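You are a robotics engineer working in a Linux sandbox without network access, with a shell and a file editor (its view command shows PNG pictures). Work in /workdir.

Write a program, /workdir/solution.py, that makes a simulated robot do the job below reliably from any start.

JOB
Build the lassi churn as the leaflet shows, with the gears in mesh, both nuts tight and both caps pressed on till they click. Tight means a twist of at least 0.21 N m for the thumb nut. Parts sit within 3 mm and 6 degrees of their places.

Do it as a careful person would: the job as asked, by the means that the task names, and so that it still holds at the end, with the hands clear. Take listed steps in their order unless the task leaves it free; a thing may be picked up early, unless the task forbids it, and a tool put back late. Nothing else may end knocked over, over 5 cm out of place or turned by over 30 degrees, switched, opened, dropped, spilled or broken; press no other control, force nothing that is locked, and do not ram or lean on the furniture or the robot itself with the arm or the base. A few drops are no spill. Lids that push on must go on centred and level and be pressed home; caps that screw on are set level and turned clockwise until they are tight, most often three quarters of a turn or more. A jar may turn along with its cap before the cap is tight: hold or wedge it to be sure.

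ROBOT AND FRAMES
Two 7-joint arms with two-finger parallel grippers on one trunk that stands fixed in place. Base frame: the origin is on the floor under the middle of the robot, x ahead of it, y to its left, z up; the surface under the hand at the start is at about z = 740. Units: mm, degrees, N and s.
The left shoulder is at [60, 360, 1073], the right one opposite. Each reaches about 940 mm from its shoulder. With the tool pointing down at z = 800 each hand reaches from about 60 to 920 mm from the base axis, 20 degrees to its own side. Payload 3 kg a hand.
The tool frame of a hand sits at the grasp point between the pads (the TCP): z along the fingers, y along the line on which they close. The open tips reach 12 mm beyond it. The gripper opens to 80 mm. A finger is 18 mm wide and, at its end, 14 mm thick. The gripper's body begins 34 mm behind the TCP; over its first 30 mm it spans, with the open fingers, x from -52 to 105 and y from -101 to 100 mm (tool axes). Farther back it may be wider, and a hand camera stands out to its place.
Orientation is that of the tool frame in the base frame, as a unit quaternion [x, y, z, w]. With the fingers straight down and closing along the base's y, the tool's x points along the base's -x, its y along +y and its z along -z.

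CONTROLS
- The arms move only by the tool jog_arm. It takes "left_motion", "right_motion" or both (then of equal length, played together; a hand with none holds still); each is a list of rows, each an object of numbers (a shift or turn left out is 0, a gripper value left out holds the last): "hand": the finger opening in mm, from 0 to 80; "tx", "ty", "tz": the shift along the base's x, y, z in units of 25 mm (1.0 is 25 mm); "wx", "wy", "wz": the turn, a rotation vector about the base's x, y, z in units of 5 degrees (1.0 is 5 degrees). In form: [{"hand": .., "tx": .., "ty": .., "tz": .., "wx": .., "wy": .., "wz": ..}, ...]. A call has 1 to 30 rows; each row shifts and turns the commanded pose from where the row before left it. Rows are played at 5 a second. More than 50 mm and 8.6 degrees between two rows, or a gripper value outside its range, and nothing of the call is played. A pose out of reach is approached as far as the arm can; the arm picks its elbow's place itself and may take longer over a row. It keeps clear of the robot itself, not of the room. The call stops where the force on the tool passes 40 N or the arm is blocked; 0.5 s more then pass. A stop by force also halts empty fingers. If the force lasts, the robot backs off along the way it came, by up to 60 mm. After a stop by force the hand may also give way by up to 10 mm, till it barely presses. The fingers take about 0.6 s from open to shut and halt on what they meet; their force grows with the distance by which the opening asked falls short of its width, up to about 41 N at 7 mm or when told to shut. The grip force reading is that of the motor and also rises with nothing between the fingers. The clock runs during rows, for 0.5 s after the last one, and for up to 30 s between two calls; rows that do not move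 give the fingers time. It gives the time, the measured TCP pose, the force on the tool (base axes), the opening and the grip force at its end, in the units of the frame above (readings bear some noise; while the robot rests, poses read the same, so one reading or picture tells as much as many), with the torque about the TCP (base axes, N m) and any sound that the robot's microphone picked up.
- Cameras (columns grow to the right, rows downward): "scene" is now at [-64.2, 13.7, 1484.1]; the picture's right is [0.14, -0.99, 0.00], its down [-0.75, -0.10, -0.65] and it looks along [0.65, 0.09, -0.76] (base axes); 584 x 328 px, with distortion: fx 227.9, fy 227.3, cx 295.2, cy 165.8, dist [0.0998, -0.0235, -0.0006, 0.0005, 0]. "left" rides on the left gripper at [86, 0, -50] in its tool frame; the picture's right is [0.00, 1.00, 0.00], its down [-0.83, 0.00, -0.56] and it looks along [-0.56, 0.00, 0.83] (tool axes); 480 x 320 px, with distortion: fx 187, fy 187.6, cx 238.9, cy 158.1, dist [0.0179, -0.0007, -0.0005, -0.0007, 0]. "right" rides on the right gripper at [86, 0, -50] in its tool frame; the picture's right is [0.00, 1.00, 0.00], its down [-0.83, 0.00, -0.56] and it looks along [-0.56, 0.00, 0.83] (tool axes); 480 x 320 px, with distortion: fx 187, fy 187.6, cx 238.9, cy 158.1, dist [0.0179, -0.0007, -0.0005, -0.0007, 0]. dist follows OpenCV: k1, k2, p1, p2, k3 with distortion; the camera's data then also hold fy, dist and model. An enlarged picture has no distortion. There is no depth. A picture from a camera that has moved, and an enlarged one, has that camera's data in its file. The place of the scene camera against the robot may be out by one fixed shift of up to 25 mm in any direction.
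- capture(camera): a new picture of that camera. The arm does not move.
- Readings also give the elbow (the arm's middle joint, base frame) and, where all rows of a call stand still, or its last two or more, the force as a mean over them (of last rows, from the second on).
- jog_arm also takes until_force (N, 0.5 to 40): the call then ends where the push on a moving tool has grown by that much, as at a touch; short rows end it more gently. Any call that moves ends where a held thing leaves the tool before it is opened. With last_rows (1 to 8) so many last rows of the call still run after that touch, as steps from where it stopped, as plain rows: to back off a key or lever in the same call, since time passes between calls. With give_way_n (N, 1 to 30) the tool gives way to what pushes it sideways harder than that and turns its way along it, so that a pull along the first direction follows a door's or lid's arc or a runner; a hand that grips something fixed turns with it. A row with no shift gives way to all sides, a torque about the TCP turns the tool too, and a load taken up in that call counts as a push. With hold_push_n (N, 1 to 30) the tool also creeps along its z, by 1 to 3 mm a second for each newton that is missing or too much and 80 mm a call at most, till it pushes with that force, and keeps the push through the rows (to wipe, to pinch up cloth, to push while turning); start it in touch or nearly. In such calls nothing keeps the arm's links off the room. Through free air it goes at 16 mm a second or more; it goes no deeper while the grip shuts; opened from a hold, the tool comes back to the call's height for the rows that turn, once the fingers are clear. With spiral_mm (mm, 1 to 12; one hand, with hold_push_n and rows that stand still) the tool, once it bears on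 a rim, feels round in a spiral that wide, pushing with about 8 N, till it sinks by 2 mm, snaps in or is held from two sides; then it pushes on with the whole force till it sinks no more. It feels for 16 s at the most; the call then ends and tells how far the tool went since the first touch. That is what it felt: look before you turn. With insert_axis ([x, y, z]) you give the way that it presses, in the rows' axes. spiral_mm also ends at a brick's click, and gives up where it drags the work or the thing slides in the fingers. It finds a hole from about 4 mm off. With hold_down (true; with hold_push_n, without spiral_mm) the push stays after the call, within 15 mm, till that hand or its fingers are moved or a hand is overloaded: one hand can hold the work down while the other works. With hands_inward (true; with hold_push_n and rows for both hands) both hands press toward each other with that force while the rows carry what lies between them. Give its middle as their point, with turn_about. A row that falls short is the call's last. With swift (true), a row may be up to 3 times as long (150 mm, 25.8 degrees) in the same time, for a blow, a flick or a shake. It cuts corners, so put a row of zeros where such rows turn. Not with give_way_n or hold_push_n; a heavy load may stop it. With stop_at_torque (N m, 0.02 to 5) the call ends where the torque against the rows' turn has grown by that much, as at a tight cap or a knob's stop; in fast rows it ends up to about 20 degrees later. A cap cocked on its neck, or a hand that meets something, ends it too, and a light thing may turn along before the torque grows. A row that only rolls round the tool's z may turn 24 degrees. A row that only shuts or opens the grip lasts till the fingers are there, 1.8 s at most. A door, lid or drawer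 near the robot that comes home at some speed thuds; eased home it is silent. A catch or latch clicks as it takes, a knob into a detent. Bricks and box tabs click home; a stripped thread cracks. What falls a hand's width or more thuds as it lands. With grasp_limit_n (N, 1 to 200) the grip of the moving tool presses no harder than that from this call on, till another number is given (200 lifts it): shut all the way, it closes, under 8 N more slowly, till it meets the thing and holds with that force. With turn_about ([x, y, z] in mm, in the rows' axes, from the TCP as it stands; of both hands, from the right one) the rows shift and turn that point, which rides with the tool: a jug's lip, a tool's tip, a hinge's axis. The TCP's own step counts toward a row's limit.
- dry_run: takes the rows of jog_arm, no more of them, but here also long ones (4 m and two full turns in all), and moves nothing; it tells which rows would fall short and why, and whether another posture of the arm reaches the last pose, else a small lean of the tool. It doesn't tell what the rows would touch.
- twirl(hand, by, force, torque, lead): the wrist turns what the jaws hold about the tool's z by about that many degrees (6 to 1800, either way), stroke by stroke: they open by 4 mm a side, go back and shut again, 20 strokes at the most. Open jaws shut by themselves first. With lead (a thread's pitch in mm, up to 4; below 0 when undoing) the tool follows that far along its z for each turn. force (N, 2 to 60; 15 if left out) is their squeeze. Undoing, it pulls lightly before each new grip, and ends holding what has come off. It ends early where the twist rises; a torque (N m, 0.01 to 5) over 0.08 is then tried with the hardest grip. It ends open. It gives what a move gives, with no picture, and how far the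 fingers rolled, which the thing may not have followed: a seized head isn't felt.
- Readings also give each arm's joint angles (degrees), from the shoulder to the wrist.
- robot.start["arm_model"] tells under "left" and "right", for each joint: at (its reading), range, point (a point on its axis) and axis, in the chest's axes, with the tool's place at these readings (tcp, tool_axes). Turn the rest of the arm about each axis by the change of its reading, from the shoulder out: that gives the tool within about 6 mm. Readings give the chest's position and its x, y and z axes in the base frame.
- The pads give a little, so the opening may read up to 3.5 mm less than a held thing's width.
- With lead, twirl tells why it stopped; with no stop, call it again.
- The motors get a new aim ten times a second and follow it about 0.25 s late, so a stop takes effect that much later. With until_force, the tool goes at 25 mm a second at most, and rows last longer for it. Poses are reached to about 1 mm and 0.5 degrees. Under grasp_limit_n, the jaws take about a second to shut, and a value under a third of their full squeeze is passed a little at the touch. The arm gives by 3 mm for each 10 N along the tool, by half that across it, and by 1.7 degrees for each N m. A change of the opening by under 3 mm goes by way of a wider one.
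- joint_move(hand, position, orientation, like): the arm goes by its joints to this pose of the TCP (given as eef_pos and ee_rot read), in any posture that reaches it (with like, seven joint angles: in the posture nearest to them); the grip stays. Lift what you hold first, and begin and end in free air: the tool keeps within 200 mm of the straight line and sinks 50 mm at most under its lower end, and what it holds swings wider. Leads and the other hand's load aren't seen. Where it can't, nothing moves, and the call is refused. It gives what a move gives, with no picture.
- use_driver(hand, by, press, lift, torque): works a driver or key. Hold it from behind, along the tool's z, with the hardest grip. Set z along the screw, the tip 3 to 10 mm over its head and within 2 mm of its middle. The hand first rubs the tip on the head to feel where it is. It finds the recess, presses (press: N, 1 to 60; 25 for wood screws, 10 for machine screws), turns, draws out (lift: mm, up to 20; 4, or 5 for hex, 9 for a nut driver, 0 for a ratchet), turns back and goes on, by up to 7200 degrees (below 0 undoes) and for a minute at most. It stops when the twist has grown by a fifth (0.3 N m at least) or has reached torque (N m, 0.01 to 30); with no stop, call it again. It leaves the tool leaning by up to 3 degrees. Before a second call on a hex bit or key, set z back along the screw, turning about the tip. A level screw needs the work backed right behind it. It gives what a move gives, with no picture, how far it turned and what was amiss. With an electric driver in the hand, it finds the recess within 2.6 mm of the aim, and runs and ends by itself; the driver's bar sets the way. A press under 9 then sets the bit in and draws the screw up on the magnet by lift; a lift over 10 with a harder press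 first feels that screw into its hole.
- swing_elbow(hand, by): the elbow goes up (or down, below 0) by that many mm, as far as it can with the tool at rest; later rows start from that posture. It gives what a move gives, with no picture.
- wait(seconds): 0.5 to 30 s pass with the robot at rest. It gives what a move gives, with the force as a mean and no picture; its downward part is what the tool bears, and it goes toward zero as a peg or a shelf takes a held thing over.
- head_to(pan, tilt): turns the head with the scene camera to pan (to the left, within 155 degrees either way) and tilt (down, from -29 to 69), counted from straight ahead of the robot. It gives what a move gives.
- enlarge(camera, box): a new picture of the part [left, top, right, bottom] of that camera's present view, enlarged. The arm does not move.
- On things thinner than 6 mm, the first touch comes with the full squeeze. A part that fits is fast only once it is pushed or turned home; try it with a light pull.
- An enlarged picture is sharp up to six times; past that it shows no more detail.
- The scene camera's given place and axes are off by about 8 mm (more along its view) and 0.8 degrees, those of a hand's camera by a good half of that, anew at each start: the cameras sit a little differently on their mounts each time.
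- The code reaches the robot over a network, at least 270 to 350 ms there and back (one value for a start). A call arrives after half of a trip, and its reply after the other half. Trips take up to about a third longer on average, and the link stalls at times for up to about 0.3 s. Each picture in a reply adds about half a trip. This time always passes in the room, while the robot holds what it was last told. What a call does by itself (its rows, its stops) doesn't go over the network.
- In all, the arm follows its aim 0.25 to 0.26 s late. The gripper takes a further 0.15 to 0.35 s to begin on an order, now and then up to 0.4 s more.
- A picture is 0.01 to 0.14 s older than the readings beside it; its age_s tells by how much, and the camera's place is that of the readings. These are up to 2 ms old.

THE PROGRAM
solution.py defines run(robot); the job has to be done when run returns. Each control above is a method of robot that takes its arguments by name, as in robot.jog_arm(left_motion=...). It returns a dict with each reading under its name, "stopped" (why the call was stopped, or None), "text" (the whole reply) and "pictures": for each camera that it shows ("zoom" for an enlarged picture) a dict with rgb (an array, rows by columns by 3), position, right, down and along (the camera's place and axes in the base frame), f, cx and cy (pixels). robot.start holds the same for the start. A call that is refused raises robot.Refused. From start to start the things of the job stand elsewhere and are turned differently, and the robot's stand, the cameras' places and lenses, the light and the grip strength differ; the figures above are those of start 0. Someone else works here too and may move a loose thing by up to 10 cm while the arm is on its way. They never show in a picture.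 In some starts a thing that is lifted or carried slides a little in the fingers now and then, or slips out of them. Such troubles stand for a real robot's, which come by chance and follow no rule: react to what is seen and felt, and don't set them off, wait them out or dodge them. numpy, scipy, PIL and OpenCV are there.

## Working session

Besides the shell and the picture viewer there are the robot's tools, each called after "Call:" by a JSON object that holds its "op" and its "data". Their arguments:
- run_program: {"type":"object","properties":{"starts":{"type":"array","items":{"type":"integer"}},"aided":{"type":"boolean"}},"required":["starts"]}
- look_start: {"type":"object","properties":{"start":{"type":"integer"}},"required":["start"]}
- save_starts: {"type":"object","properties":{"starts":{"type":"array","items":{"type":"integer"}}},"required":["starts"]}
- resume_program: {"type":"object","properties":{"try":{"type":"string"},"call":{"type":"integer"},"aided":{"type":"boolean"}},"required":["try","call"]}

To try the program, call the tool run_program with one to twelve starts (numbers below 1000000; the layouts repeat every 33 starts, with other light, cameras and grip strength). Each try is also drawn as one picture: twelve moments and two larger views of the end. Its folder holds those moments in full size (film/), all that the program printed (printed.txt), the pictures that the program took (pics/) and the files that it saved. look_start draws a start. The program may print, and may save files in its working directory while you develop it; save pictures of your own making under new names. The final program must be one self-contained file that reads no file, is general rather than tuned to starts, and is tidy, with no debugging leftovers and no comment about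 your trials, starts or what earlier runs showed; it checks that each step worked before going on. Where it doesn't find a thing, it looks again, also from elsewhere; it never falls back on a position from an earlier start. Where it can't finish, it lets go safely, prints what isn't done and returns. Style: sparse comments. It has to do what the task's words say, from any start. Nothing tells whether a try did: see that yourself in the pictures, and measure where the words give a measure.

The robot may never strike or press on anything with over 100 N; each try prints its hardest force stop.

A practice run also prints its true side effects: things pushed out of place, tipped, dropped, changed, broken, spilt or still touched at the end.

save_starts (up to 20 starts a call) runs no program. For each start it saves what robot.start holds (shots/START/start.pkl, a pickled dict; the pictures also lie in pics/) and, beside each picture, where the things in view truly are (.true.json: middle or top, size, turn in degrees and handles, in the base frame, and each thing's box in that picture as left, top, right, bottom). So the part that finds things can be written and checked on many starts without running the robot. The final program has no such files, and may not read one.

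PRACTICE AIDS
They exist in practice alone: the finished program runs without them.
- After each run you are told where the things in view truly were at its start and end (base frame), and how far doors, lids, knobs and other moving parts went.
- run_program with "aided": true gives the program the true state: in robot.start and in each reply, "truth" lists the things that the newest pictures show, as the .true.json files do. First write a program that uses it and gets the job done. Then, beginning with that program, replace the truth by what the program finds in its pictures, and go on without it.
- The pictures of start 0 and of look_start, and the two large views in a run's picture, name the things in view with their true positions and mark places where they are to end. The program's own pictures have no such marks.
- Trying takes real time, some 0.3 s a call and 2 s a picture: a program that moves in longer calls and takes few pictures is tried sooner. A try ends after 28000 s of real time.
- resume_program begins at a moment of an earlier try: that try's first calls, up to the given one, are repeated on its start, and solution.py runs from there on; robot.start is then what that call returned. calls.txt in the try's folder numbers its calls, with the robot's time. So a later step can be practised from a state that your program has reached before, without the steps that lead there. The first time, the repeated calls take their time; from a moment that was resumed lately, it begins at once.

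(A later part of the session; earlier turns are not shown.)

```bash
cd /workdir && cat src/f_bench.py
```

```text
# ---------------------------------------------------------------- seeing, fetching and carrying parts

# The leaflet's order, with each part's place along the base and the height of its underside.
PLAN = (("base", 0, 0), ("pot", 0, BOARD), ("shaft", 0, 26), ("wheel", 0, 48), ("spacer", 0, 66), ("wheel", 0, 78),
        ("lid", 0, 104), ("pillar", ROD_SPAN, BOARD), ("pillar", -ROD_SPAN, BOARD), ("bridge", 0, 134),
        ("nut", ROD_SPAN, 148), ("nut", -ROD_SPAN, 148), ("collar", AXLE_SPAN, 148), ("bush", 0, 137),
        ("pinion", 0, 156), ("crank", AXLE_SPAN, 156), ("blue cap", 0, 177), ("red cap", AXLE_SPAN, 177))
# The width between the fingers and the height of the tool.
GRIPS = {"pot": (2.5, 76), "shaft": (8, 140), "wheel": (22, 22.5), "spacer": (20, 14), "lid": (30, 23),
         "pillar": (28, 109), "nut": (28, 15.5), "bush": (23, 24.5), "collar": (24, 13.5), "pinion": (22, 23.5),
         "blue cap": (18, 15), "red cap": (18, 15)}
KEYED = {"wheel": range(0, 60, 5), "pinion": range(0, 180, 4), "crank": range(0, 360, 5),
         "bridge": (0, -3, 3, 180, 177, 183)}
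UNSTEADY = ("pot", "shaft", "pillar", "bridge", "bush", "crank")
SURE, LEAN_COST = 0.5, 0.6

# Holds of one family differ only by a turn that leaves the part looking the same.
Hold = namedtuple("Hold", "tool opening held width penalty family")


class Part:
    def __init__(self, kind, offset, level):
        self.kind, self.offset, self.level = kind, offset, level
        self.shape, self.look = SHAPES[kind], LOOKS[kind]
        self.height = self.shape.cloud[:, 2].max()
        self.pose, self.home, self.misses = None, None, []
        self.staged = self.fitted = False

    def at(self, x=0.0, y=0.0, z=0.0):
        return carry(self.pose, (x, y, z))

    def grips(self, yaw):
        """Where fingers at this yaw can take the part: spot, width, height and a penalty."""
        if self.kind == "bridge":
            return [((AXLE_SPAN, 0, 0), 10, 33, 25)] + [((-46, 0, 0), 36, 16.5, 0)] * (yaw % 180 == 0)
        if self.kind == "crank":
            return [((HANDLE_SPAN, 0, 0), 17.8, 42, 20)] + [((0, 0, 0), 22, 24, 0)] * (abs(wrap(yaw, 180)) < 25)
        if self.kind == "pot":
            return [(49 * heading(yaw + side), *GRIPS["pot"], 0) for side in (-90, 90)]
        return [((0, 0, 0), *GRIPS[self.kind], 0)]

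    @cached_property
    def holds(self):
        """Ways to take the part; at a pinch by the very tips, or off the middle so that one finger draws it in."""
        holds, points = [], self.shape.cloud
        for yaw, lean in grid(range(0, 360, 10), range(-48, 49, 6)).tolist():
            rise = 12 * (np.cos(np.radians(lean)) - 1) + 8 * abs(np.sin(np.radians(lean)))
            for index, (spot, width, height, penalty) in enumerate(self.grips(yaw)):
                for short in (0, 6) if abs(lean) >= 30 else (0,):
                    tool = tool_at(spot + (height + rise) * UP - short * np.sign(lean) * heading(yaw), yaw, lean)
                    if clearance(tool, width + 8, points[points[:, 2] > height]) < 2:
                        continue
                    for side in (0,) if self.kind in UNSTEADY else (0, -1, 1):
                        holds.append(Hold(tool @ pose((0, side * (34 - width / 2), 0)), 80 if side else width + 22,
                                          inverse(tool), width, penalty + 2 * short + 22 * abs(side),
                                          (index, lean, short, yaw * (self.kind in KEYED))))
        return holds


class Bench:
    """The two arms and what is known of the things on the table."""

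    def __init__(self, robot):
        self.robot = robot
        self.arms = [Arm(robot, "left"), Arm(robot, "right")]
        self.parts = [Part(*entry) for entry in PLAN]
        self.base, self.shaft = self.part("base"), self.part("shaft")
        self.leaflets, self.holder, self.done = [], None, 1

    def part(self, kind):
        return next(part for part in self.parts if part.kind == kind)

    def others(self, *parts):
        return [part for part in self.parts if part.pose is not None and part not in parts]

    def cloud(self, near, *without):
        clouds = [carry(part.pose, part.shape.cloud) for part in self.others(*without)]
        up, across = grid(np.arange(0.0, 300, 6), np.linspace(-1, 1, 70) * (LEAFLET / 2 + 4)).T
        clouds += [np.c_[x - 10 + 0.5 * up, y + across, TABLE + 0.87 * up] for x, y in self.leaflets]
        clouds.append(carry(self.holder, HOLDER.cloud))
        cloud = np.concatenate(clouds)
        return cloud[length(cloud[:, :2] - near[:2]) < 150 + 2 * (cloud[:, 2] - TABLE)]

    def cover(self, near, *without):
        close = [part for part in self.others(*without) if length((part.at() - near)[:2]) < 130 + part.look.spread]
        return sum((part.shape.blank().placed(part.pose) for part in close), Shape())

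    # ---- calibration and survey

    def calibrate_on_pads(self):
        """Finds each hand camera's true place from the picture of its own finger pads."""
        for lean in (-40, -15, 10):
            move_both(self.arms, [tool_at((380, 200 * arm.sign, 1020), 0, lean) for arm in self.arms], 80)
            for arm in self.arms:
                views = [arm.picture((left, 195, left + 120, 295)) for left in (90, 270)]
                for view in views:
                    view.tool, view.camera, view.fingers = np.eye(4), MOUNT, Shape()
                T, support = locate(views, open_pads(), np.eye(4), [8, 8, 8, 0.3, 0.3, 0.3], (17, 15, 17), step=1.5)
                if support > SURE:
                    arm.mount, arm.pad_views = inverse(T) @ MOUNT, views
            if all(arm.pad_views for arm in self.arms):
                return
        raise Trouble("a hand camera does not show its fingers")

    def calibrate_on_base(self, arm):
        """Refines the camera's axes from views of the base taken at several turns of the hand."""
        if self.base.pose is None:
            self.survey()
        views = []
        for twist in (-70, 10, 90):
            yaw = bearing(self.base.at() - arm.shoulder) - twist * arm.sign
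            self.travel(arm, arm.within_reach(tool_at(self.base.at(z=235) - 15 * heading(yaw), yaw)))
            views.append(arm.look(self.base.at(z=18), 72))
        mount, place, support = fit_mount(arm.mount, arm.pad_views, views, self.base.at())
        note('cal', arm.side, (inverse(arm.mount) @ mount)[:3, 3], turn_of(inverse(arm.mount) @ mount), turn_of(inverse(MOUNT) @ mount), round(support, 2), place)  #D
        if support < 0.75:
            self.base.pose = None
            raise Trouble("the base is not where it was seen")
        arm.mount = mount
        for view in views:
            view.camera = view.tool @ mount
        guess = upright((*place[:2], TABLE), yaw_of(self.base.pose))
        self.base.pose, _ = locate(views, self.base.shape, guess, [1, 1, 0, 0, 0, 3], turns=spins(range(-3, 4)))

    def survey(self):
        """Looks over the whole table with both hands and finds every loose part."""
        for arm in self.arms:
            self.rise(arm)
        if not all(0 < arm.sign * arm.aim[1, 3] - 150 for arm in self.arms):
            self.park()
        views = []
        for x, y in ((370, 440), (550, 440), (730, 440), (730, 190), (550, 190), (370, 190)):
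            move_both(self.arms, [tool_at((x, y - across, 1080), 0) for across in (0, 510)], 80)
            views += [arm.picture((90, 0, 390, 200)) for arm in self.arms]
        move_both(self.arms, [arm.rest for arm in self.arms])
        self.chart_parts(Chart(views))

    def chart_parts(self, chart):
        self.leaflets = self.leaflets or chart.leaflets()
        loose = [part for kind in LOOKS for part in self.parts if part.kind == kind and not part.fitted]
        for part in loose:
            part.pose = None
        for part in loose:
            allowed = self.vacant(chart.places, 8)
            for miss in part.misses:
                allowed &= length(chart.places - miss[:2]) > 10
            part.pose, likeness = chart.find(part.kind, allowed)
            note('survey', part.kind, part.at(), round(yaw_of(part.pose)), round(float(likeness), 2), quiet=True)  #D
            if part is self.shaft:
                self.holder = part.pose

    def vacant(self, places, margin, *without):
        free = np.ones(places.shape[:-1], bool)
        for x, y in self.leaflets:
            free &= (places[..., 0] < x - 5 - margin) | (abs(places[..., 1] - y) > LEAFLET / 2 + margin)
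        for part in self.others(*without):
            local = (places - part.at()[:2]) @ turn((0, 0, yaw_of(part.pose)))[:2, :2]
            if part.kind in BOARDS:
                free &= (abs(local) - margin > BOARDS[part.kind]).any(-1)
            else:
                free &= length(local) > part.look.spread + margin
        return free

    # ---- moving about

    def aloft(self, arm, tool):
        """The tool's pose at the height where the hand and its load pass over everything."""
        skyline = max([TABLE + 165] + [part.at(z=part.height)[2] for part in self.others(arm.load)])
        lowest = min(tool[2, 3] - 15, hand_bottom(tool))
        if arm.load:
            lowest = min(lowest, carry(tool @ arm.held, arm.load.shape.cloud)[:, 2].min())
        return shifted(tool, (skyline + 24 - lowest) * UP)

    def above(self, arm, tool):
        return arm.within_reach(max(tool, self.aloft(arm, tool), key=lambda T: T[2, 3]))

    def rise(self, arm):
        goal = self.above(arm, arm.aim)
        if goal[2, 3] > arm.aim[2, 3] + 2:
            arm.move(goal, speed=60)

    def park(self, *keep):
        for arm in self.arms:
            if arm not in keep and not arm.resting():
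                arm.move(self.above(arm, arm.aim), arm.rest)

    def travel(self, arm, goal, opening=None):
        """Goes up, across and down to the goal, after the other arm has made room."""
        self.park(arm)
        for attempt in range(2):
            if arm.move(self.above(arm, arm.aim), self.above(arm, goal), goal, opening=opening):
                note('   at', arm.side, arm.split(goal), 'joints', arm.joints, quiet=True)  #D
                return
            if attempt or "force" in arm.stop:
                raise Trouble(f"the {arm.side} hand did not get to its place")
            arm.move(arm.within_reach(shifted(self.above(arm, arm.aim), 50 * UP)))
            arm.unwind(0)

    # ---- picking

    def effort(self, arm, tool, opening, cloud):
        strain = arm.strain(tool)
        if not np.isfinite(strain) or arm.stretch(shifted(tool, 35 * UP)) > REACH or hand_bottom(tool) < TABLE + 5:
            return np.inf
        room = min(clearance(tool, opening, cloud), arm.forearm_clearance(tool, cloud), hand_bottom(tool) - TABLE + 5)
        return strain + LEAN_COST * lean_of(tool) + max(20 - room, 0) ** 2 / 8 + 100 * (room < 2)

    def seat_chooser(self, part, seats):
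        """A function that gives the least effort over the seats for a hand with the part, and that seat."""
        place, floor = seats[0][:3, 3], 13 if part.kind == "bush" else 3
        cloud, cover = self.cloud(place, part), self.cover(place, part, self.shaft)
        cloud = cloud[(length((cloud - place)[:, :2]) > 12) & (cloud[:, 2] > place[2] + floor)]

        def choose(arm, held, width):
            tools = [seat @ inverse(held) for seat in seats]
            efforts = np.array([self.effort(arm, tool, width + 12, cloud) for tool in tools])
            if "cap" in part.kind:
                efforts += 8 * cover.hides(place + 15 * UP, np.array([carry(tool, MOUNT[:3, 3]) for tool in tools]))
            return efforts.min(), seats[efforts.argmin()]

        return choose

    def choose_grasp(self, part, seats):
        """The best arm and hold, and whether the part should be set down and taken anew on its way."""
        cloud, cover = self.cloud(part.at(), part), self.cover(part.at(), part)
        choose, onward = self.seat_chooser(part, seats), {}
        regrasp = np.inf if part.staged or part.kind in ("shaft", "bridge") else 28
        detours = {arm: 3 * arm.resting() + max(-arm.sign * part.at()[1], 0) / 25 for arm in self.arms}
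        best = 190, None, None, False
        for hold in sorted(part.holds, key=lambda hold: hold.penalty + LEAN_COST * lean_of(hold.tool)):
            if hold.penalty + LEAN_COST * lean_of(hold.tool) > best[0]:
                break
            tool = part.pose @ hold.tool
            for arm in self.arms:
                effort = self.effort(arm, tool, hold.opening, cloud) + hold.penalty + detours[arm]
                if effort > min(best[0], 140):
                    continue
                effort += 30 * cover.hides(carry(tool, MOUNT[:3, 3]) + 35 * UP, part.at(z=part.height / 2)[None])[0]
                key = arm, hold.family
                if key not in onward:
                    askew = lean_of(hold.tool) > (1 if part.kind == "nut" else 20)
                    onward[key] = choose(arm, hold.held, hold.width)[0] + 30 * askew
                option = effort + min(onward[key], regrasp), arm, hold, onward[key] > regrasp
                best = min(best, option, key=lambda option: option[0])
        if best[1] is None:
            part.misses.append(part.at())
            part.pose = None
            raise Trouble(f"no hand can get at the {part.kind}")
        note('grasp', part.kind, best[1].side, best[1].split(part.pose @ best[2].tool), best[2].width, best[2].opening, best[2].family[1:3], 'STAGE' * int(best[3]), round(best[0], 1))  #D
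        return best[1:]

    def sight(self, arm, part, sweep, turns=(0,)):
        """Measures a part that stands on the table; true if it is where it was thought to be."""
        shape, guess = (FLANGE + HOLDER, self.holder) if part is self.shaft else (part.shape, part.pose)
        view = arm.look(carry(guess, shape.cloud), sweep + 4)
        T, support = locate([view], shape, guess, [20, 20, 0.3, 0, 0, 999 * (part.kind in KEYED)], (sweep, sweep, 0),
                            spins(turns), cover=self.cover(part.at(), part))
        if support < SURE - 0.08 * (part is self.shaft):
            return False
        part.pose = T
        if part is self.shaft:
            self.holder = T
            return self.sight_shaft(arm) is not None
        return True

    def sight_mark(self, arm, mark, guess):
        """The place of a pin's top or a hollow's mouth, or None."""
        owner = self.part(mark.owner)
        if owner is self.shaft:
            return self.sight_shaft(arm)
        view = arm.look(guess + mark.shape.cloud, 12)
        T, support = locate([view], mark.shape, pose(guess), [8, 8, 0.3, 0, 0, 0], (8, 8, 0),
                            cover=self.cover(guess, owner), step=0.5)
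        return T[:3, 3] if support > SURE else None

    def sight_shaft(self, arm):
        """Measures the lean and turn of the shaft, which stands loosely on its foot; gives its top or None."""
        shaft, shape, pivot = self.shaft, MARKS["shaft"].shape, self.shaft.at(z=10)
        guess = pose(pivot + (shaft.height - 10) * UP)
        view = arm.look(carry(guess, shape.cloud), 14)
        turns = [turn_of(turn((*lean, 0)) @ turn((0, 0, yaw))) for lean in [(0, 0), *circle(2.8, 6)] for yaw in range(0, 60, 10)]
        T, support = locate([view], shape, guess, [2, 2, 0.3, 4, 4, 999], (4, 4, 0), turns, pose(pivot),
                            self.cover(pivot, shaft), step=0.5)
        if support < SURE:
            return None
        shaft.pose = pose(pivot, swing(UP, unit(T[:3, 3] - pivot))) @ upright(-10 * UP, yaw_of(T))
        return T[:3, 3]

    def find(self, part, seats):
        """Goes over the part and makes sure of it, searching the table anew if it is not there."""
        for _ in range(3):
            if part.pose is None:
                self.survey()
            arm, hold, _ = self.choose_grasp(part, seats)
            tool = part.pose @ hold.tool
            aside = -50 * np.sign(arm.twist(tool))
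            for view in (tool, pose(tool[:3, 3], turn((0, 0, aside)) @ tool[:3, :3])):
                self.travel(arm, arm.within_reach(shifted(self.aloft(arm, view), 15 * UP)), 80)
                arm.unwind()
                if self.sight(arm, part, 12, KEYED.get(part.kind, (0,))):
                    return
            part.misses.append(part.at())
            part.pose = None
        raise Loss(f"the {part.kind} is not to be found")

    def fetch(self, part, seats):
        """The arm that holds the part, once it is picked up in a way that suits one of the seats."""
        while not any(arm.load for arm in self.arms):
            self.find(part, seats)
            arm, hold, regrasp = self.choose_grasp(part, seats)
            self.pick(arm, part, hold)
            if regrasp:
                self.set_down(arm)
        return next(arm for arm in self.arms if arm.load)

    def pick(self, arm, part, hold):
        self.travel(arm, shifted(part.pose @ hold.tool, 35 * UP), hold.opening)
        if not self.sight(arm, part, 4):
            raise Trouble(f"the {part.kind} is no longer where it was")
        tool = part.pose @ hold.tool
        arm.move(shifted(tool, 31 * UP), tool, speed=25, until_force=8)
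        if arm.pose[2, 3] > tool[2, 3] + 3:
            raise Trouble(f"the fingers met something on their way to the {part.kind}")
        arm.grip(0)
        note('gripped', part.kind, arm.opening, arm.force)  #D
        if not max(hold.width - 3.5, 1.4) < arm.opening < hold.width + 1.8:
            arm.grip(hold.opening)
            raise Trouble(f"the {part.kind} is not between the fingers")
        arm.load, arm.held, arm.width, part.home = part, hold.held, hold.width, part.pose
        if part is self.shaft:
            arm.held = arm.held @ upright((0, 0, 0), wrap(yaw_of(hold.tool) + 30, 60))
        self.inspect(arm)
        part.misses.clear()
        arm.move(shifted(arm.aim, 26 * UP), speed=50)

    def inspect(self, arm):
        """Measures how the held part sits in the fingers, searching wider if it has slid."""
        part, fits = arm.load, []
        wide = grid((0,), (0, -3, 3, -6, 6, *range(10, 31, 5), *range(-30, -9, 5)), (0, -3, 3) if part.kind in KEYED else (0,))
        for sweep, tilts, doubt in ((3, [(0, 0, 0)], 0), (10, wide, 0.1)):
            view = arm.look([carry(arm.aim @ pose(rotation=tilt) @ arm.held, part.shape.cloud) for tilt in tilts], sweep + 3)
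            T, support = locate([view], part.shape, view.tool @ arm.held, [sweep, 0.5, sweep, sweep / 4, 3 + np.max(tilts), 3],
                                (sweep, 0, sweep), tilts, view.tool, self.cover(part.at(), part))
            fits.append((support - doubt, support, inverse(view.tool) @ T))
            if support > SURE + 0.08:
                break
        _, support, held = max(fits, key=lambda fit: fit[0])
        change = held @ inverse(arm.held)  #D
        note('held', part.kind, change[:3, 3], turn_of(change), round(support, 2), arm.opening)  #D
        if support < SURE - 0.05:
            raise Hitch(f"the {part.kind} does not show in the fingers as it should")
        arm.held, part.pose = held, arm.aim @ held

    def lower(self, arm, goal, speed):
        """Lowers the held part along its axis to a pose, or until it touches; true if it got there."""
        start, end = (slid_to(goal, z) @ inverse(arm.held) for z in (arm.load.at()[2], goal[2, 3] - 2.5))
        arm.move(start, end, speed=speed, until_force=3.5 + speed / 10)
        note('lowered', arm.load.kind, round(goal[2, 3] - TABLE), (arm.pose - end)[:3, 3] - 2.5 * UP, arm.force, bool(arm.stop))  #D
        return arm.pose[2, 3] < end[2, 3] + 4.5

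    def feed(self, arm, goal, trials, speed=10):
        """Lowers the held part, trying small shifts or turns of the goal where it is held up; gives the one that went."""
        for count, trial in enumerate([np.eye(4)] + trials):
            if self.lower(arm, goal @ trial, 8 if count else speed):
                return goal @ trial
            arm.move(shifted(arm.aim, 4 * UP), speed=25)
            if count % 5 == 1:
                self.inspect(arm)
        raise Hitch(f"the {arm.load.kind} does not go into its place")

    def release(self, arm):
        arm.load = None
        arm.grip(arm.width + 12)
        arm.move(arm.within_reach(shifted(arm.aim, 45 * UP)), speed=100)

    def free_spots(self, part):
        """Places for a part in the middle of the table, those farthest from anything tall first."""
        places = grid(range(440, 721, 20), range(-260, 421, 20), (TABLE,))
        places = places[self.vacant(places[:, :2], part.look.spread + 25, part)]
        tall = np.concatenate([carry(other.pose, other.shape.cloud[::5]) for other in self.others(part)])
        room = length(places[:, None, :2] - tall[tall[:, 2] > TABLE + 45, :2]).min(1)
        return places[np.argsort(0.1 * length(places - self.base.at()) - np.minimum(room, 160))]

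    def set_down(self, arm):
        """Stands the held part on a free spot, or else where it was taken from."""
        part, best = arm.load, (np.inf, arm.load.home)
        places = [] if part is self.shaft else list(self.free_spots(part)[:60:4])
        for place in places + [part.home[:3, 3]]:
            yaws = (0,) if part.kind == "bridge" else range(0, 360, 15)
            spots = [upright(place, yaw_of(part.home) + yaw) for yaw in yaws]
            best = min(best, self.seat_chooser(part, spots)(arm, arm.held, arm.width), key=lambda option: option[0])
            if best[0] < 8 + LEAN_COST * lean_of(arm.held):
                break
        note('set down', part.kind, best[1][:3, 3], round(best[0], 1))  #D
        self.travel(arm, arm.within_reach(shifted(best[1], 35 * UP) @ inverse(arm.held)))
        with suppress(Hitch):
            self.inspect(arm)
        with suppress(Hitch):
            self.feed(arm, best[1], shifts(2) if part is self.shaft else [], 20)
        self.release(arm)
        part.pose, part.staged = best[1], True
```

```bash
cd /workdir && cat src/g_job.py; cat dev/debug.py; cat tools/build.py
```

```text
# ---------------------------------------------------------------- the steps of the leaflet

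PITCH, TORQUE, PAST_SHOULDER = 1.25, 0.3, 162
SLIDERS = ("wheel", "spacer", "lid")
HOLLOWS = {"lid": "rim", "bush": "hole"}
WIGGLES = {"wheel": (8, -8, 16, -16, 24, -24, 30), "pinion": (12, -12, 24, -24, 6, -6, 18, -18, 30),
           "crank": (3, -3, 6, -6, 9, -9)}


class Churn(Bench):
    def seats(self, part):
        """The poses in which the hand may leave the part; one that slides down the shaft is left higher up."""
        line = yaw_of(self.base.pose)
        yaws = line + np.arange(0, 360, 180 if part.kind == "bridge" else 12)
        if part.kind in ("wheel", "pinion"):
            yaws = yaw_of(self.shaft.pose) + np.arange(0, 360, 60)
        if part.kind == "crank":
            yaws = [line - wrap(yaw_of(self.part("pinion").pose) - line, 36) * 10 / 24]
        level = MARKS["shaft"].level - PALM - GRIPS[part.kind][1] + 2 if part.kind in SLIDERS else part.level
        return [upright(self.base.at(part.offset, z=level), yaw) for yaw in yaws]

    def vantage(self, arm, tool, points, cover, tried):
        """A pose aloft, turned like the tool, from which the camera sees the points past the fingers and their load."""
        tool = self.aloft(arm, tool)
        camera, own = tool @ arm.mount, fingers(round(arm.opening)).placed(tool)
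        if arm.load:
            own += arm.load.shape.blank().placed(tool @ arm.held)
        options = []
        for shift in grid(range(-240, 241, 15), range(-240, 241, 15), (0,)):
            ray = camera[:3, 3] + shift - points.mean(0)
            slant = np.degrees(np.arctan2(length(ray[:2]), ray[2]))
            stale = any(length(tool[:3, 3] + shift - T[:3, 3]) < 40 for T in tried)
            options.append((abs(slant - 16) / 6 + length(shift) / 60 + 9 * stale, shift))
        halo = np.concatenate([points + (*step, 0) for step in circle(8, 4)])
        best = np.inf, arm.within_reach(tool)
        for cost, shift in sorted(options, key=lambda option: option[0])[:300]:
            if cost < best[0] and np.isfinite(arm.strain(shifted(tool, shift))):
                local = carry(inverse(camera), halo - shift)
                lost = (abs(local[:, :2]) > local[:, 2:] * [1.2, 0.8]).any(1) | own.hides(camera[:3, 3], halo - shift)
                cost += 15 * lost.mean() + 15 * cover.hides(camera[:3, 3] + shift, points).mean()
                best = min(best, (cost, shifted(tool, shift)), key=lambda option: option[0])
        note('   vantage', round(best[0], 1), (best[1] - tool)[:2, 3], quiet=True)  #D
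        return best[1]

    def seek_mark(self, arm, tool, name, offset):
        """Measures a mark of the churn with the hand that will use it, from several places if need be."""
        mark, tried = MARKS[name], []
        for attempt in range(4):
            if attempt == 2:
                self.find_churn(arm, 105, range(-30, 31, 5))
            guess = self.base.at(offset, z=mark.level)
            cover = self.cover(guess, self.part(mark.owner), arm.load)
            tried.append(self.vantage(arm, tool, guess + mark.shape.above(-6).cloud[::3], cover, tried))
            if length((tried[-1] - arm.aim)[:3, 3]) > 3:
                self.travel(arm, tried[-1])
            found = self.sight_mark(arm, mark, guess)
            if found is not None:
                return found
        raise Trouble(f"the {name} is not to be seen")

    def find_churn(self, arm, sweep, turns):
        """Measures anew where the churn stands as a whole."""
        built, back = [part for part in self.parts if part.fitted], inverse(self.base.pose)
        shape = sum((part.shape.placed(back @ part.pose) for part in built if part.look.spread > 45), Shape())
        corners = carry(self.base.pose, grid((-ROD_SPAN, 0, ROD_SPAN), (-50, 50), (60,)))
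        self.travel(arm, arm.within_reach(shifted(self.vantage(arm, arm.aim, corners, Shape(), []), (50 + sweep) * UP)))
        view = arm.look(corners, sweep + 20)
        T, support = locate([view], shape, self.base.pose, [99, 99, 0, 0, 0, 99], (sweep, sweep, 0),
                            spins(turns), cover=self.cover(arm.aim[:3, 3], *built), step=1 + sweep / 50)
        if support > SURE:
            for part in built:
                part.pose = T @ back @ part.pose

    def line_up(self, arm, part):
        """Holds the part just over what takes it; gives its pose where it enters and the place where it ends."""
        _, seat = self.seat_chooser(part, self.seats(part))(arm, arm.held, arm.width)
        tool = seat @ inverse(arm.held)
        name = {"pot": "ring", "shaft": "socket", "bridge": "rod"}.get(part.kind) or PINS[abs(part.offset)]
        tops = [self.seek_mark(arm, tool, name, offset)
                for offset in ((-ROD_SPAN, ROD_SPAN) if part.kind == "bridge" else (part.offset,))]
        top = end = np.mean(tops, 0)
        if part.kind in HOLLOWS:
            end = self.seek_mark(arm, tool, HOLLOWS[part.kind], 0)
        elif part.kind in SLIDERS:
            end = self.shaft.at()
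        self.inspect(arm)
        effort, seat = self.seat_chooser(part, self.seats(part))(arm, arm.held, arm.width)
        if effort > 100:
            self.set_down(arm)
            raise Trouble(f"the {part.kind} sits too far askew in the fingers")
        yaw = yaw_of(seat)
        if part.kind == "bridge":
            yaw += wrap(bearing(tops[1] - tops[0]) - yaw, 180)
        entry = pose(top, swing(UP, self.shaft.pose[:3, 2] if part.kind in SLIDERS else UP) @ turn((0, 0, yaw)))
        hover = entry @ pose({"pot": 22, "shaft": 22, "bridge": 35}.get(part.kind, 11) * UP) @ inverse(arm.held)
        if not arm.move(self.above(arm, hover), hover, speed=100):
            raise Trouble(f"the {part.kind} did not get over its place")
        self.inspect(arm)
        return entry, end

    def lowest(self, arm, part, goal):
        """The height to which the hand can lead a part before the palm meets the top of the shaft."""
        tip = np.c_[goal[:2, 3] + circle(4, 4), np.full(4, TABLE + MARKS["shaft"].level)]
        height = goal[2, 3]
        while height > TABLE + part.level and clearance(at_height(goal, height) @ inverse(arm.held), 80, tip) > 5:
            height -= 1
        return max(height, TABLE + part.level)

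    def fit(self, part):
        arm = self.fetch(part, self.seats(part))
        goal, end = self.line_up(arm, part)
        floor = TABLE + part.level
        goal = self.feed(arm, slid_to(goal, max(goal[2, 3] - 5, floor)), shifts(2.5 if part.height > 80 else 1.3))
        if part.kind in (*WIGGLES, *SLIDERS, *HOLLOWS):
            trials = [upright((0, 0, 0), yaw) for yaw in WIGGLES.get(part.kind, ())] + shifts(1)
            goal = self.feed(arm, slid_to(goal, TABLE + PAST_SHOULDER), trials[:13])
        if part.kind == "nut":
            part.fitted = True
            return
        if part.kind in (*SLIDERS, *HOLLOWS):
            goal = upright((*end[:2], goal[2, 3]), yaw_of(goal))
        if part.kind in SLIDERS:
            goal = self.feed(arm, at_height(goal, self.lowest(arm, part, goal)), shifts(1), 20)
        elif "cap" in part.kind:
            self.press(arm, part)
        elif goal[2, 3] > floor + 1:
            goal = self.feed(arm, at_height(goal, floor), shifts(1), 25)
        self.release(arm)
        part.pose = at_height(goal, floor)
        self.confirm(arm, part)

    def press(self, arm, cap):
        for _ in range(8):
            if "snap" in arm.heard:
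                arm.move(shifted(arm.aim, -2 * UP), shifted(arm.aim, 0.3 * max(arm.force[2], 0) * UP), speed=10)
                return
            arm.move(shifted(arm.aim, -2.5 * UP), speed=10, until_force=25)
            note('push', arm.pose[2, 3], arm.force, arm.heard)  #D
            if arm.force[2] > 28 and "snap" not in arm.heard:
                break
        raise Trouble(f"the {cap.kind} did not click")

    def confirm(self, arm, part):
        """Makes sure by eye that the part sits at its height, with more views where the first leaves doubt."""
        views = []
        for side in (0, 45, -90):
            if side:
                self.travel(arm, self.above(arm, shifted(arm.aim, side * arm.aim[:3, 1] - 25 * arm.aim[:3, 0])), 80)
            if part is self.shaft:
                part.fitted = self.sight_shaft(arm) is not None
            else:
                views.append(arm.look(carry(part.pose, part.shape.cloud), 8))
                T, support = locate(views, part.shape, part.pose, [3, 3, 6, 2, 2, 20 * (part.kind in KEYED)], (4, 4, 6),
                                    cover=self.cover(part.at(), part))
                if support > SURE - 0.05 and abs(T[2, 3] - part.pose[2, 3]) < 3.5:
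                    part.pose, part.fitted = at_height(T, part.pose[2, 3]), True
            if part.fitted:
                return
        part.pose = T if views and support > SURE else None
        raise Trouble(f"the {part.kind} does not sit in its place")

    def tighten(self, nut):
        arm = next(arm for arm in self.arms if not arm.resting())
        height = GRIPS["nut"][1]
        for _ in range(7):
            if not arm.load or lean_of(arm.aim) > 1.5 or length(arm.held[:3, 3] - height * UP) > 1.8:
                arm.load = None
                arm.grip(44)
                self.sight_nut(arm, nut)
                arm.move(tool_at(nut.at(z=height), arm.split(arm.aim)[5]), speed=25)
            arm.load, start = None, arm.aim
            to_go = max(nut.at()[2] - TABLE - nut.level, 0) / PITCH * 360
            arm.work("twirl", by=float(min(to_go + 540, 1080)), force=30.0, lead=PITCH, torque=TORQUE)
            note('twirl', arm.stop, arm.split(arm.pose), arm.force, arm.opening, arm.joints)  #D
            nut.pose = shifted(nut.pose, (arm.aim - start)[:3, 3])
            if "torque asked for" in arm.stop:
                self.sight_nut(arm, nut)
                if nut.at()[2] < TABLE + nut.level + 2.2:
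                    self.rise(arm)
                    self.find_churn(arm, 10, range(-6, 7, 2))
                    return
                arm.work("twirl", by=-180.0, lead=-PITCH)
        raise Trouble("a nut does not come tight")

    def sight_nut(self, arm, nut):
        view = arm.look(carry(nut.pose, nut.shape.cloud), 8)
        T, support = locate([view], nut.shape, nut.pose, [3, 3, 4, 0.5, 0.5, 0], (6, 6, 6), cover=self.cover(nut.at(), nut))
        if support < SURE:
            raise Trouble("a nut is not on its rod")
        nut.pose = upright(T[:3, 3])

    def persist(self, step, *values):
        """Does a step, beginning it anew from a safe height whenever it goes wrong."""
        for attempt in range(5):
            try:
                return step(*values)
            except Trouble as trouble:
                note('TROUBLE', trouble)  #D
                if attempt == 4 or isinstance(trouble, Loss):
                    raise
            with suppress(Trouble):
                self.withdraw(let_go=attempt % 2)

    def withdraw(self, let_go):
        for arm in self.arms:
            self.rise(arm)
            if arm.load and let_go:
                self.set_down(arm)

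    def build(self):
        self.prepare()
        for part in self.parts[1:]:
            if part.fitted: continue  #D
            checkpoint(self)  #D
            self.persist(self.fit, part)
            if part.kind == "nut":
                self.persist(self.tighten, part)
            if part.kind == "bridge" and abs(wrap(yaw_of(part.pose) - yaw_of(self.base.pose))) > 90:
                self.base.pose = self.base.pose @ upright((0, 0, 0), 180)
            self.done += 1

    def prepare(self):
        if restore(self): return  #D
        self.calibrate_on_pads()
        for arm in self.arms[::-1]:
            self.persist(self.calibrate_on_base, arm)
        self.base.fitted = True


def run(robot):
    churn = Churn(robot)
    try:
        churn.build()
        print("The churn is built.")
    except (Trouble, robot.Refused) as trouble:
        print(f"Stopped because {trouble}. Not done:", ", ".join(part.kind for part in churn.parts[churn.done:]))
        with suppress(Trouble, robot.Refused):
            churn.withdraw(let_go=True)
    with suppress(Trouble, robot.Refused):
        churn.park()


# ---- debug layer
import pickle as _pk, sys as _sys, traceback as _tb, base64 as _b64, zlib as _zl
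np.set_printoptions(precision=1, suppress=True, linewidth=220)
_L = dict(views=[], fits=[], notes=[], calls=0, clock=0, cps=[], replies=[])
_N = {'churn base':'base','churn pot':'pot','churn shaft':'shaft','paddle wheel':'wheel','paddle spacer':'spacer','pot lid':'lid','pillar':'pillar','bridge':'bridge','shaft bush':'bush','axle collar':'collar','small gear':'pinion','crank gear':'crank','thumb nut':'nut','shaft cap':'blue cap','axle cap':'red cap'}
def note(*a, quiet=False):
    _L['notes'].append(('. ' if quiet else '') + f"[{_L['calls']} {_L['clock']:.0f}s] " + ' '.join(str(x) for x in a))
def log_view(arm, view, reply):
    view.id = len(_L['views']); view.truth = reply.get('truth')
    _L['views'].append(dict(pic={k: v for k, v in reply['pictures']['zoom'].items() if k != 'rgb'}, mount=arm.mount, opening=arm.opening,
                            side=arm.side, aim=arm.aim, call=_L['calls'], truth=view.truth))
_locate = locate
def locate(views, shape, guess, spread, sweep=(0, 0, 0), turns=((0, 0, 0),), frame=None, cover=None, step=1.0):
    T, s = _locate(views, shape, guess, spread, sweep, turns, frame, cover, step)
    f = _sys._getframe(1); kind = getattr(f.f_locals.get('part') or f.f_locals.get('nut') or f.f_locals.get('shaft'), 'kind', '') or ''.join(k for k, m in MARKS.items() if m is f.f_locals.get('mark')); tag = f.f_code.co_name + ' ' + kind
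    _L['fits'].append(dict(tag=tag, views=[v.id for v in views], edges=shape.edges.astype(np.float32), solids=shape.solids, guess=guess, T=T, s=s,
                           cover=cover.solids if cover else [], args=(spread, sweep, list(turns), frame), step=step))
    tr = [(t['centre'], t['foot_top_z'], t['yaw'], t['tilt']) for t in views[-1].truth or [] if _N.get(t['name']) == (kind or 'base') and np.hypot(*(np.array(t['centre'][:2]) - T[:2, 3])) < 30]
    note(f"  fit{len(_L['fits'])-1}", tag, T[:3, 3], round(yaw_of(T), 1), 'tilt', round(tilt_of(T), 1), 'd', (T - guess)[:3, 3], round(s, 2), *tr)
    return T, s
def _state(b):
    simple = lambda o: {k: v for k, v in vars(o).items() if k not in ('reply', 'pad_views', 'parts', 'arms', 'holds') and isinstance(v, (np.ndarray, list, tuple, bool, int, float, type(None), dict, set))}
    return dict(bench=simple(b), parts=[simple(p) for p in b.parts], arms=[dict(simple(a), load=b.parts.index(a.load) if a.load else None) for a in b.arms])
def checkpoint(b):
    _L['cps'].append((_L['calls'], _pk.dumps(_state(b)))); note('=== checkpoint', [p.kind for p in b.parts if not p.fitted][:1])
def restore(b):
    _B.append(b)
    if not _RESUME: return False
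    _L['calls'], s = _pk.loads(_zl.decompress(_b64.b64decode(_RESUME))); s = _pk.loads(s)
    vars(b).update(s['bench'])
    for p, d in zip(b.parts, s['parts']): vars(p).update({k: d[k] for k in d if k not in ('width', 'grip_height', 'height')})
    for a, d in zip(b.arms, s['arms']): vars(a).update(d); a.load = None if d['load'] is None else b.parts[d['load']]
    return True
_B, _SEEN = [], {}
def _watch(r):
    loads = [a.load.kind for b in _B for a in b.arms if a.load]
    for t in r.get('truth') or []:
        if 'centre' not in t: continue
        k, c = _N.get(t['name'], t['name']), np.array(t['centre']); old = _SEEN.setdefault(k, [])
        i = min(range(len(old)), key=lambda i: length(old[i] - c), default=None)
        if i is None or length(old[i] - c) > 20 and len(old) < (2 if k in ('wheel', 'nut', 'pillar') else 1): old.append(c); continue
        if length(old[i] - c) > 5 and k not in loads and (c[2] < 775 or length((c - _SEEN.get('base', [c * 0])[0])[:2]) > 125 or k == 'base'): note('MOVED', k, old[i], c, t['yaw'], t['tilt'])
        old[i] = c
class _Robot:
    def __init__(self, r): self._r, self.start, self.Refused = r, r.start, r.Refused
    def __getattr__(self, name):
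        def call(**kw):
            _L['calls'] += 1
            r = getattr(self._r, name)(**kw)
            _L['clock'] = r.get('clock', _L['clock'])
            _L['replies'].append((_L['calls'], name, {k: v for k, v in kw.items() if 'motion' not in k}, {k: v for k, v in r.items() if k not in ('pictures', 'truth')}))
            _watch(r)
            extra = {k: v for k, v in r.items() if k not in ('stopped', 'text', 'clock', 'truth', 'pictures', 'stops so far') and not k.startswith(('left', 'right', 'chest', 'head', 'stopped in row'))}
            if extra and name != 'enlarge': note('   reply', name, extra)
            return r
        return call
_run = run
def run(robot):
    try: _run(_Robot(robot))
    except Exception: note(_tb.format_exc()); print(_tb.format_exc()[-100:])
    finally:
        open('notes.txt', 'w').write('\n'.join(_L['notes']) + '\n'); _pk.dump(_L, open('log.pkl', 'wb'))
"""build.py [final | dev [rundir call]] [+extra.py]"""
import sys,glob,pickle,zlib,base64
args=[a for a in sys.argv[1:] if a[0]!='+']; extra=[a[1:] for a in sys.argv[1:] if a[0]=='+']
src=''.join(open(f).read() for f in sorted(glob.glob('/workdir/src/*.py')))
if args[:1]==['final']: src=''.join(l for l in src.splitlines(True) if not l.rstrip().endswith('#D'))
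else:
    res=''
    if len(args)>2:
        cp=[c for c in pickle.load(open(args[1]+'/log.pkl','rb'))['cps'] if c[0]==int(args[2])][-1]
        res=base64.b64encode(zlib.compress(pickle.dumps(cp))).decode()
    src+=''.join('\n'+open(f).read() for f in extra)+open('/workdir/dev/debug.py').read()+f'_RESUME={res!r}\n'
compile(src,'solution.py','exec'); open('/workdir/solution.py','w').write(src); print(src.count('\n'),'lines')
```

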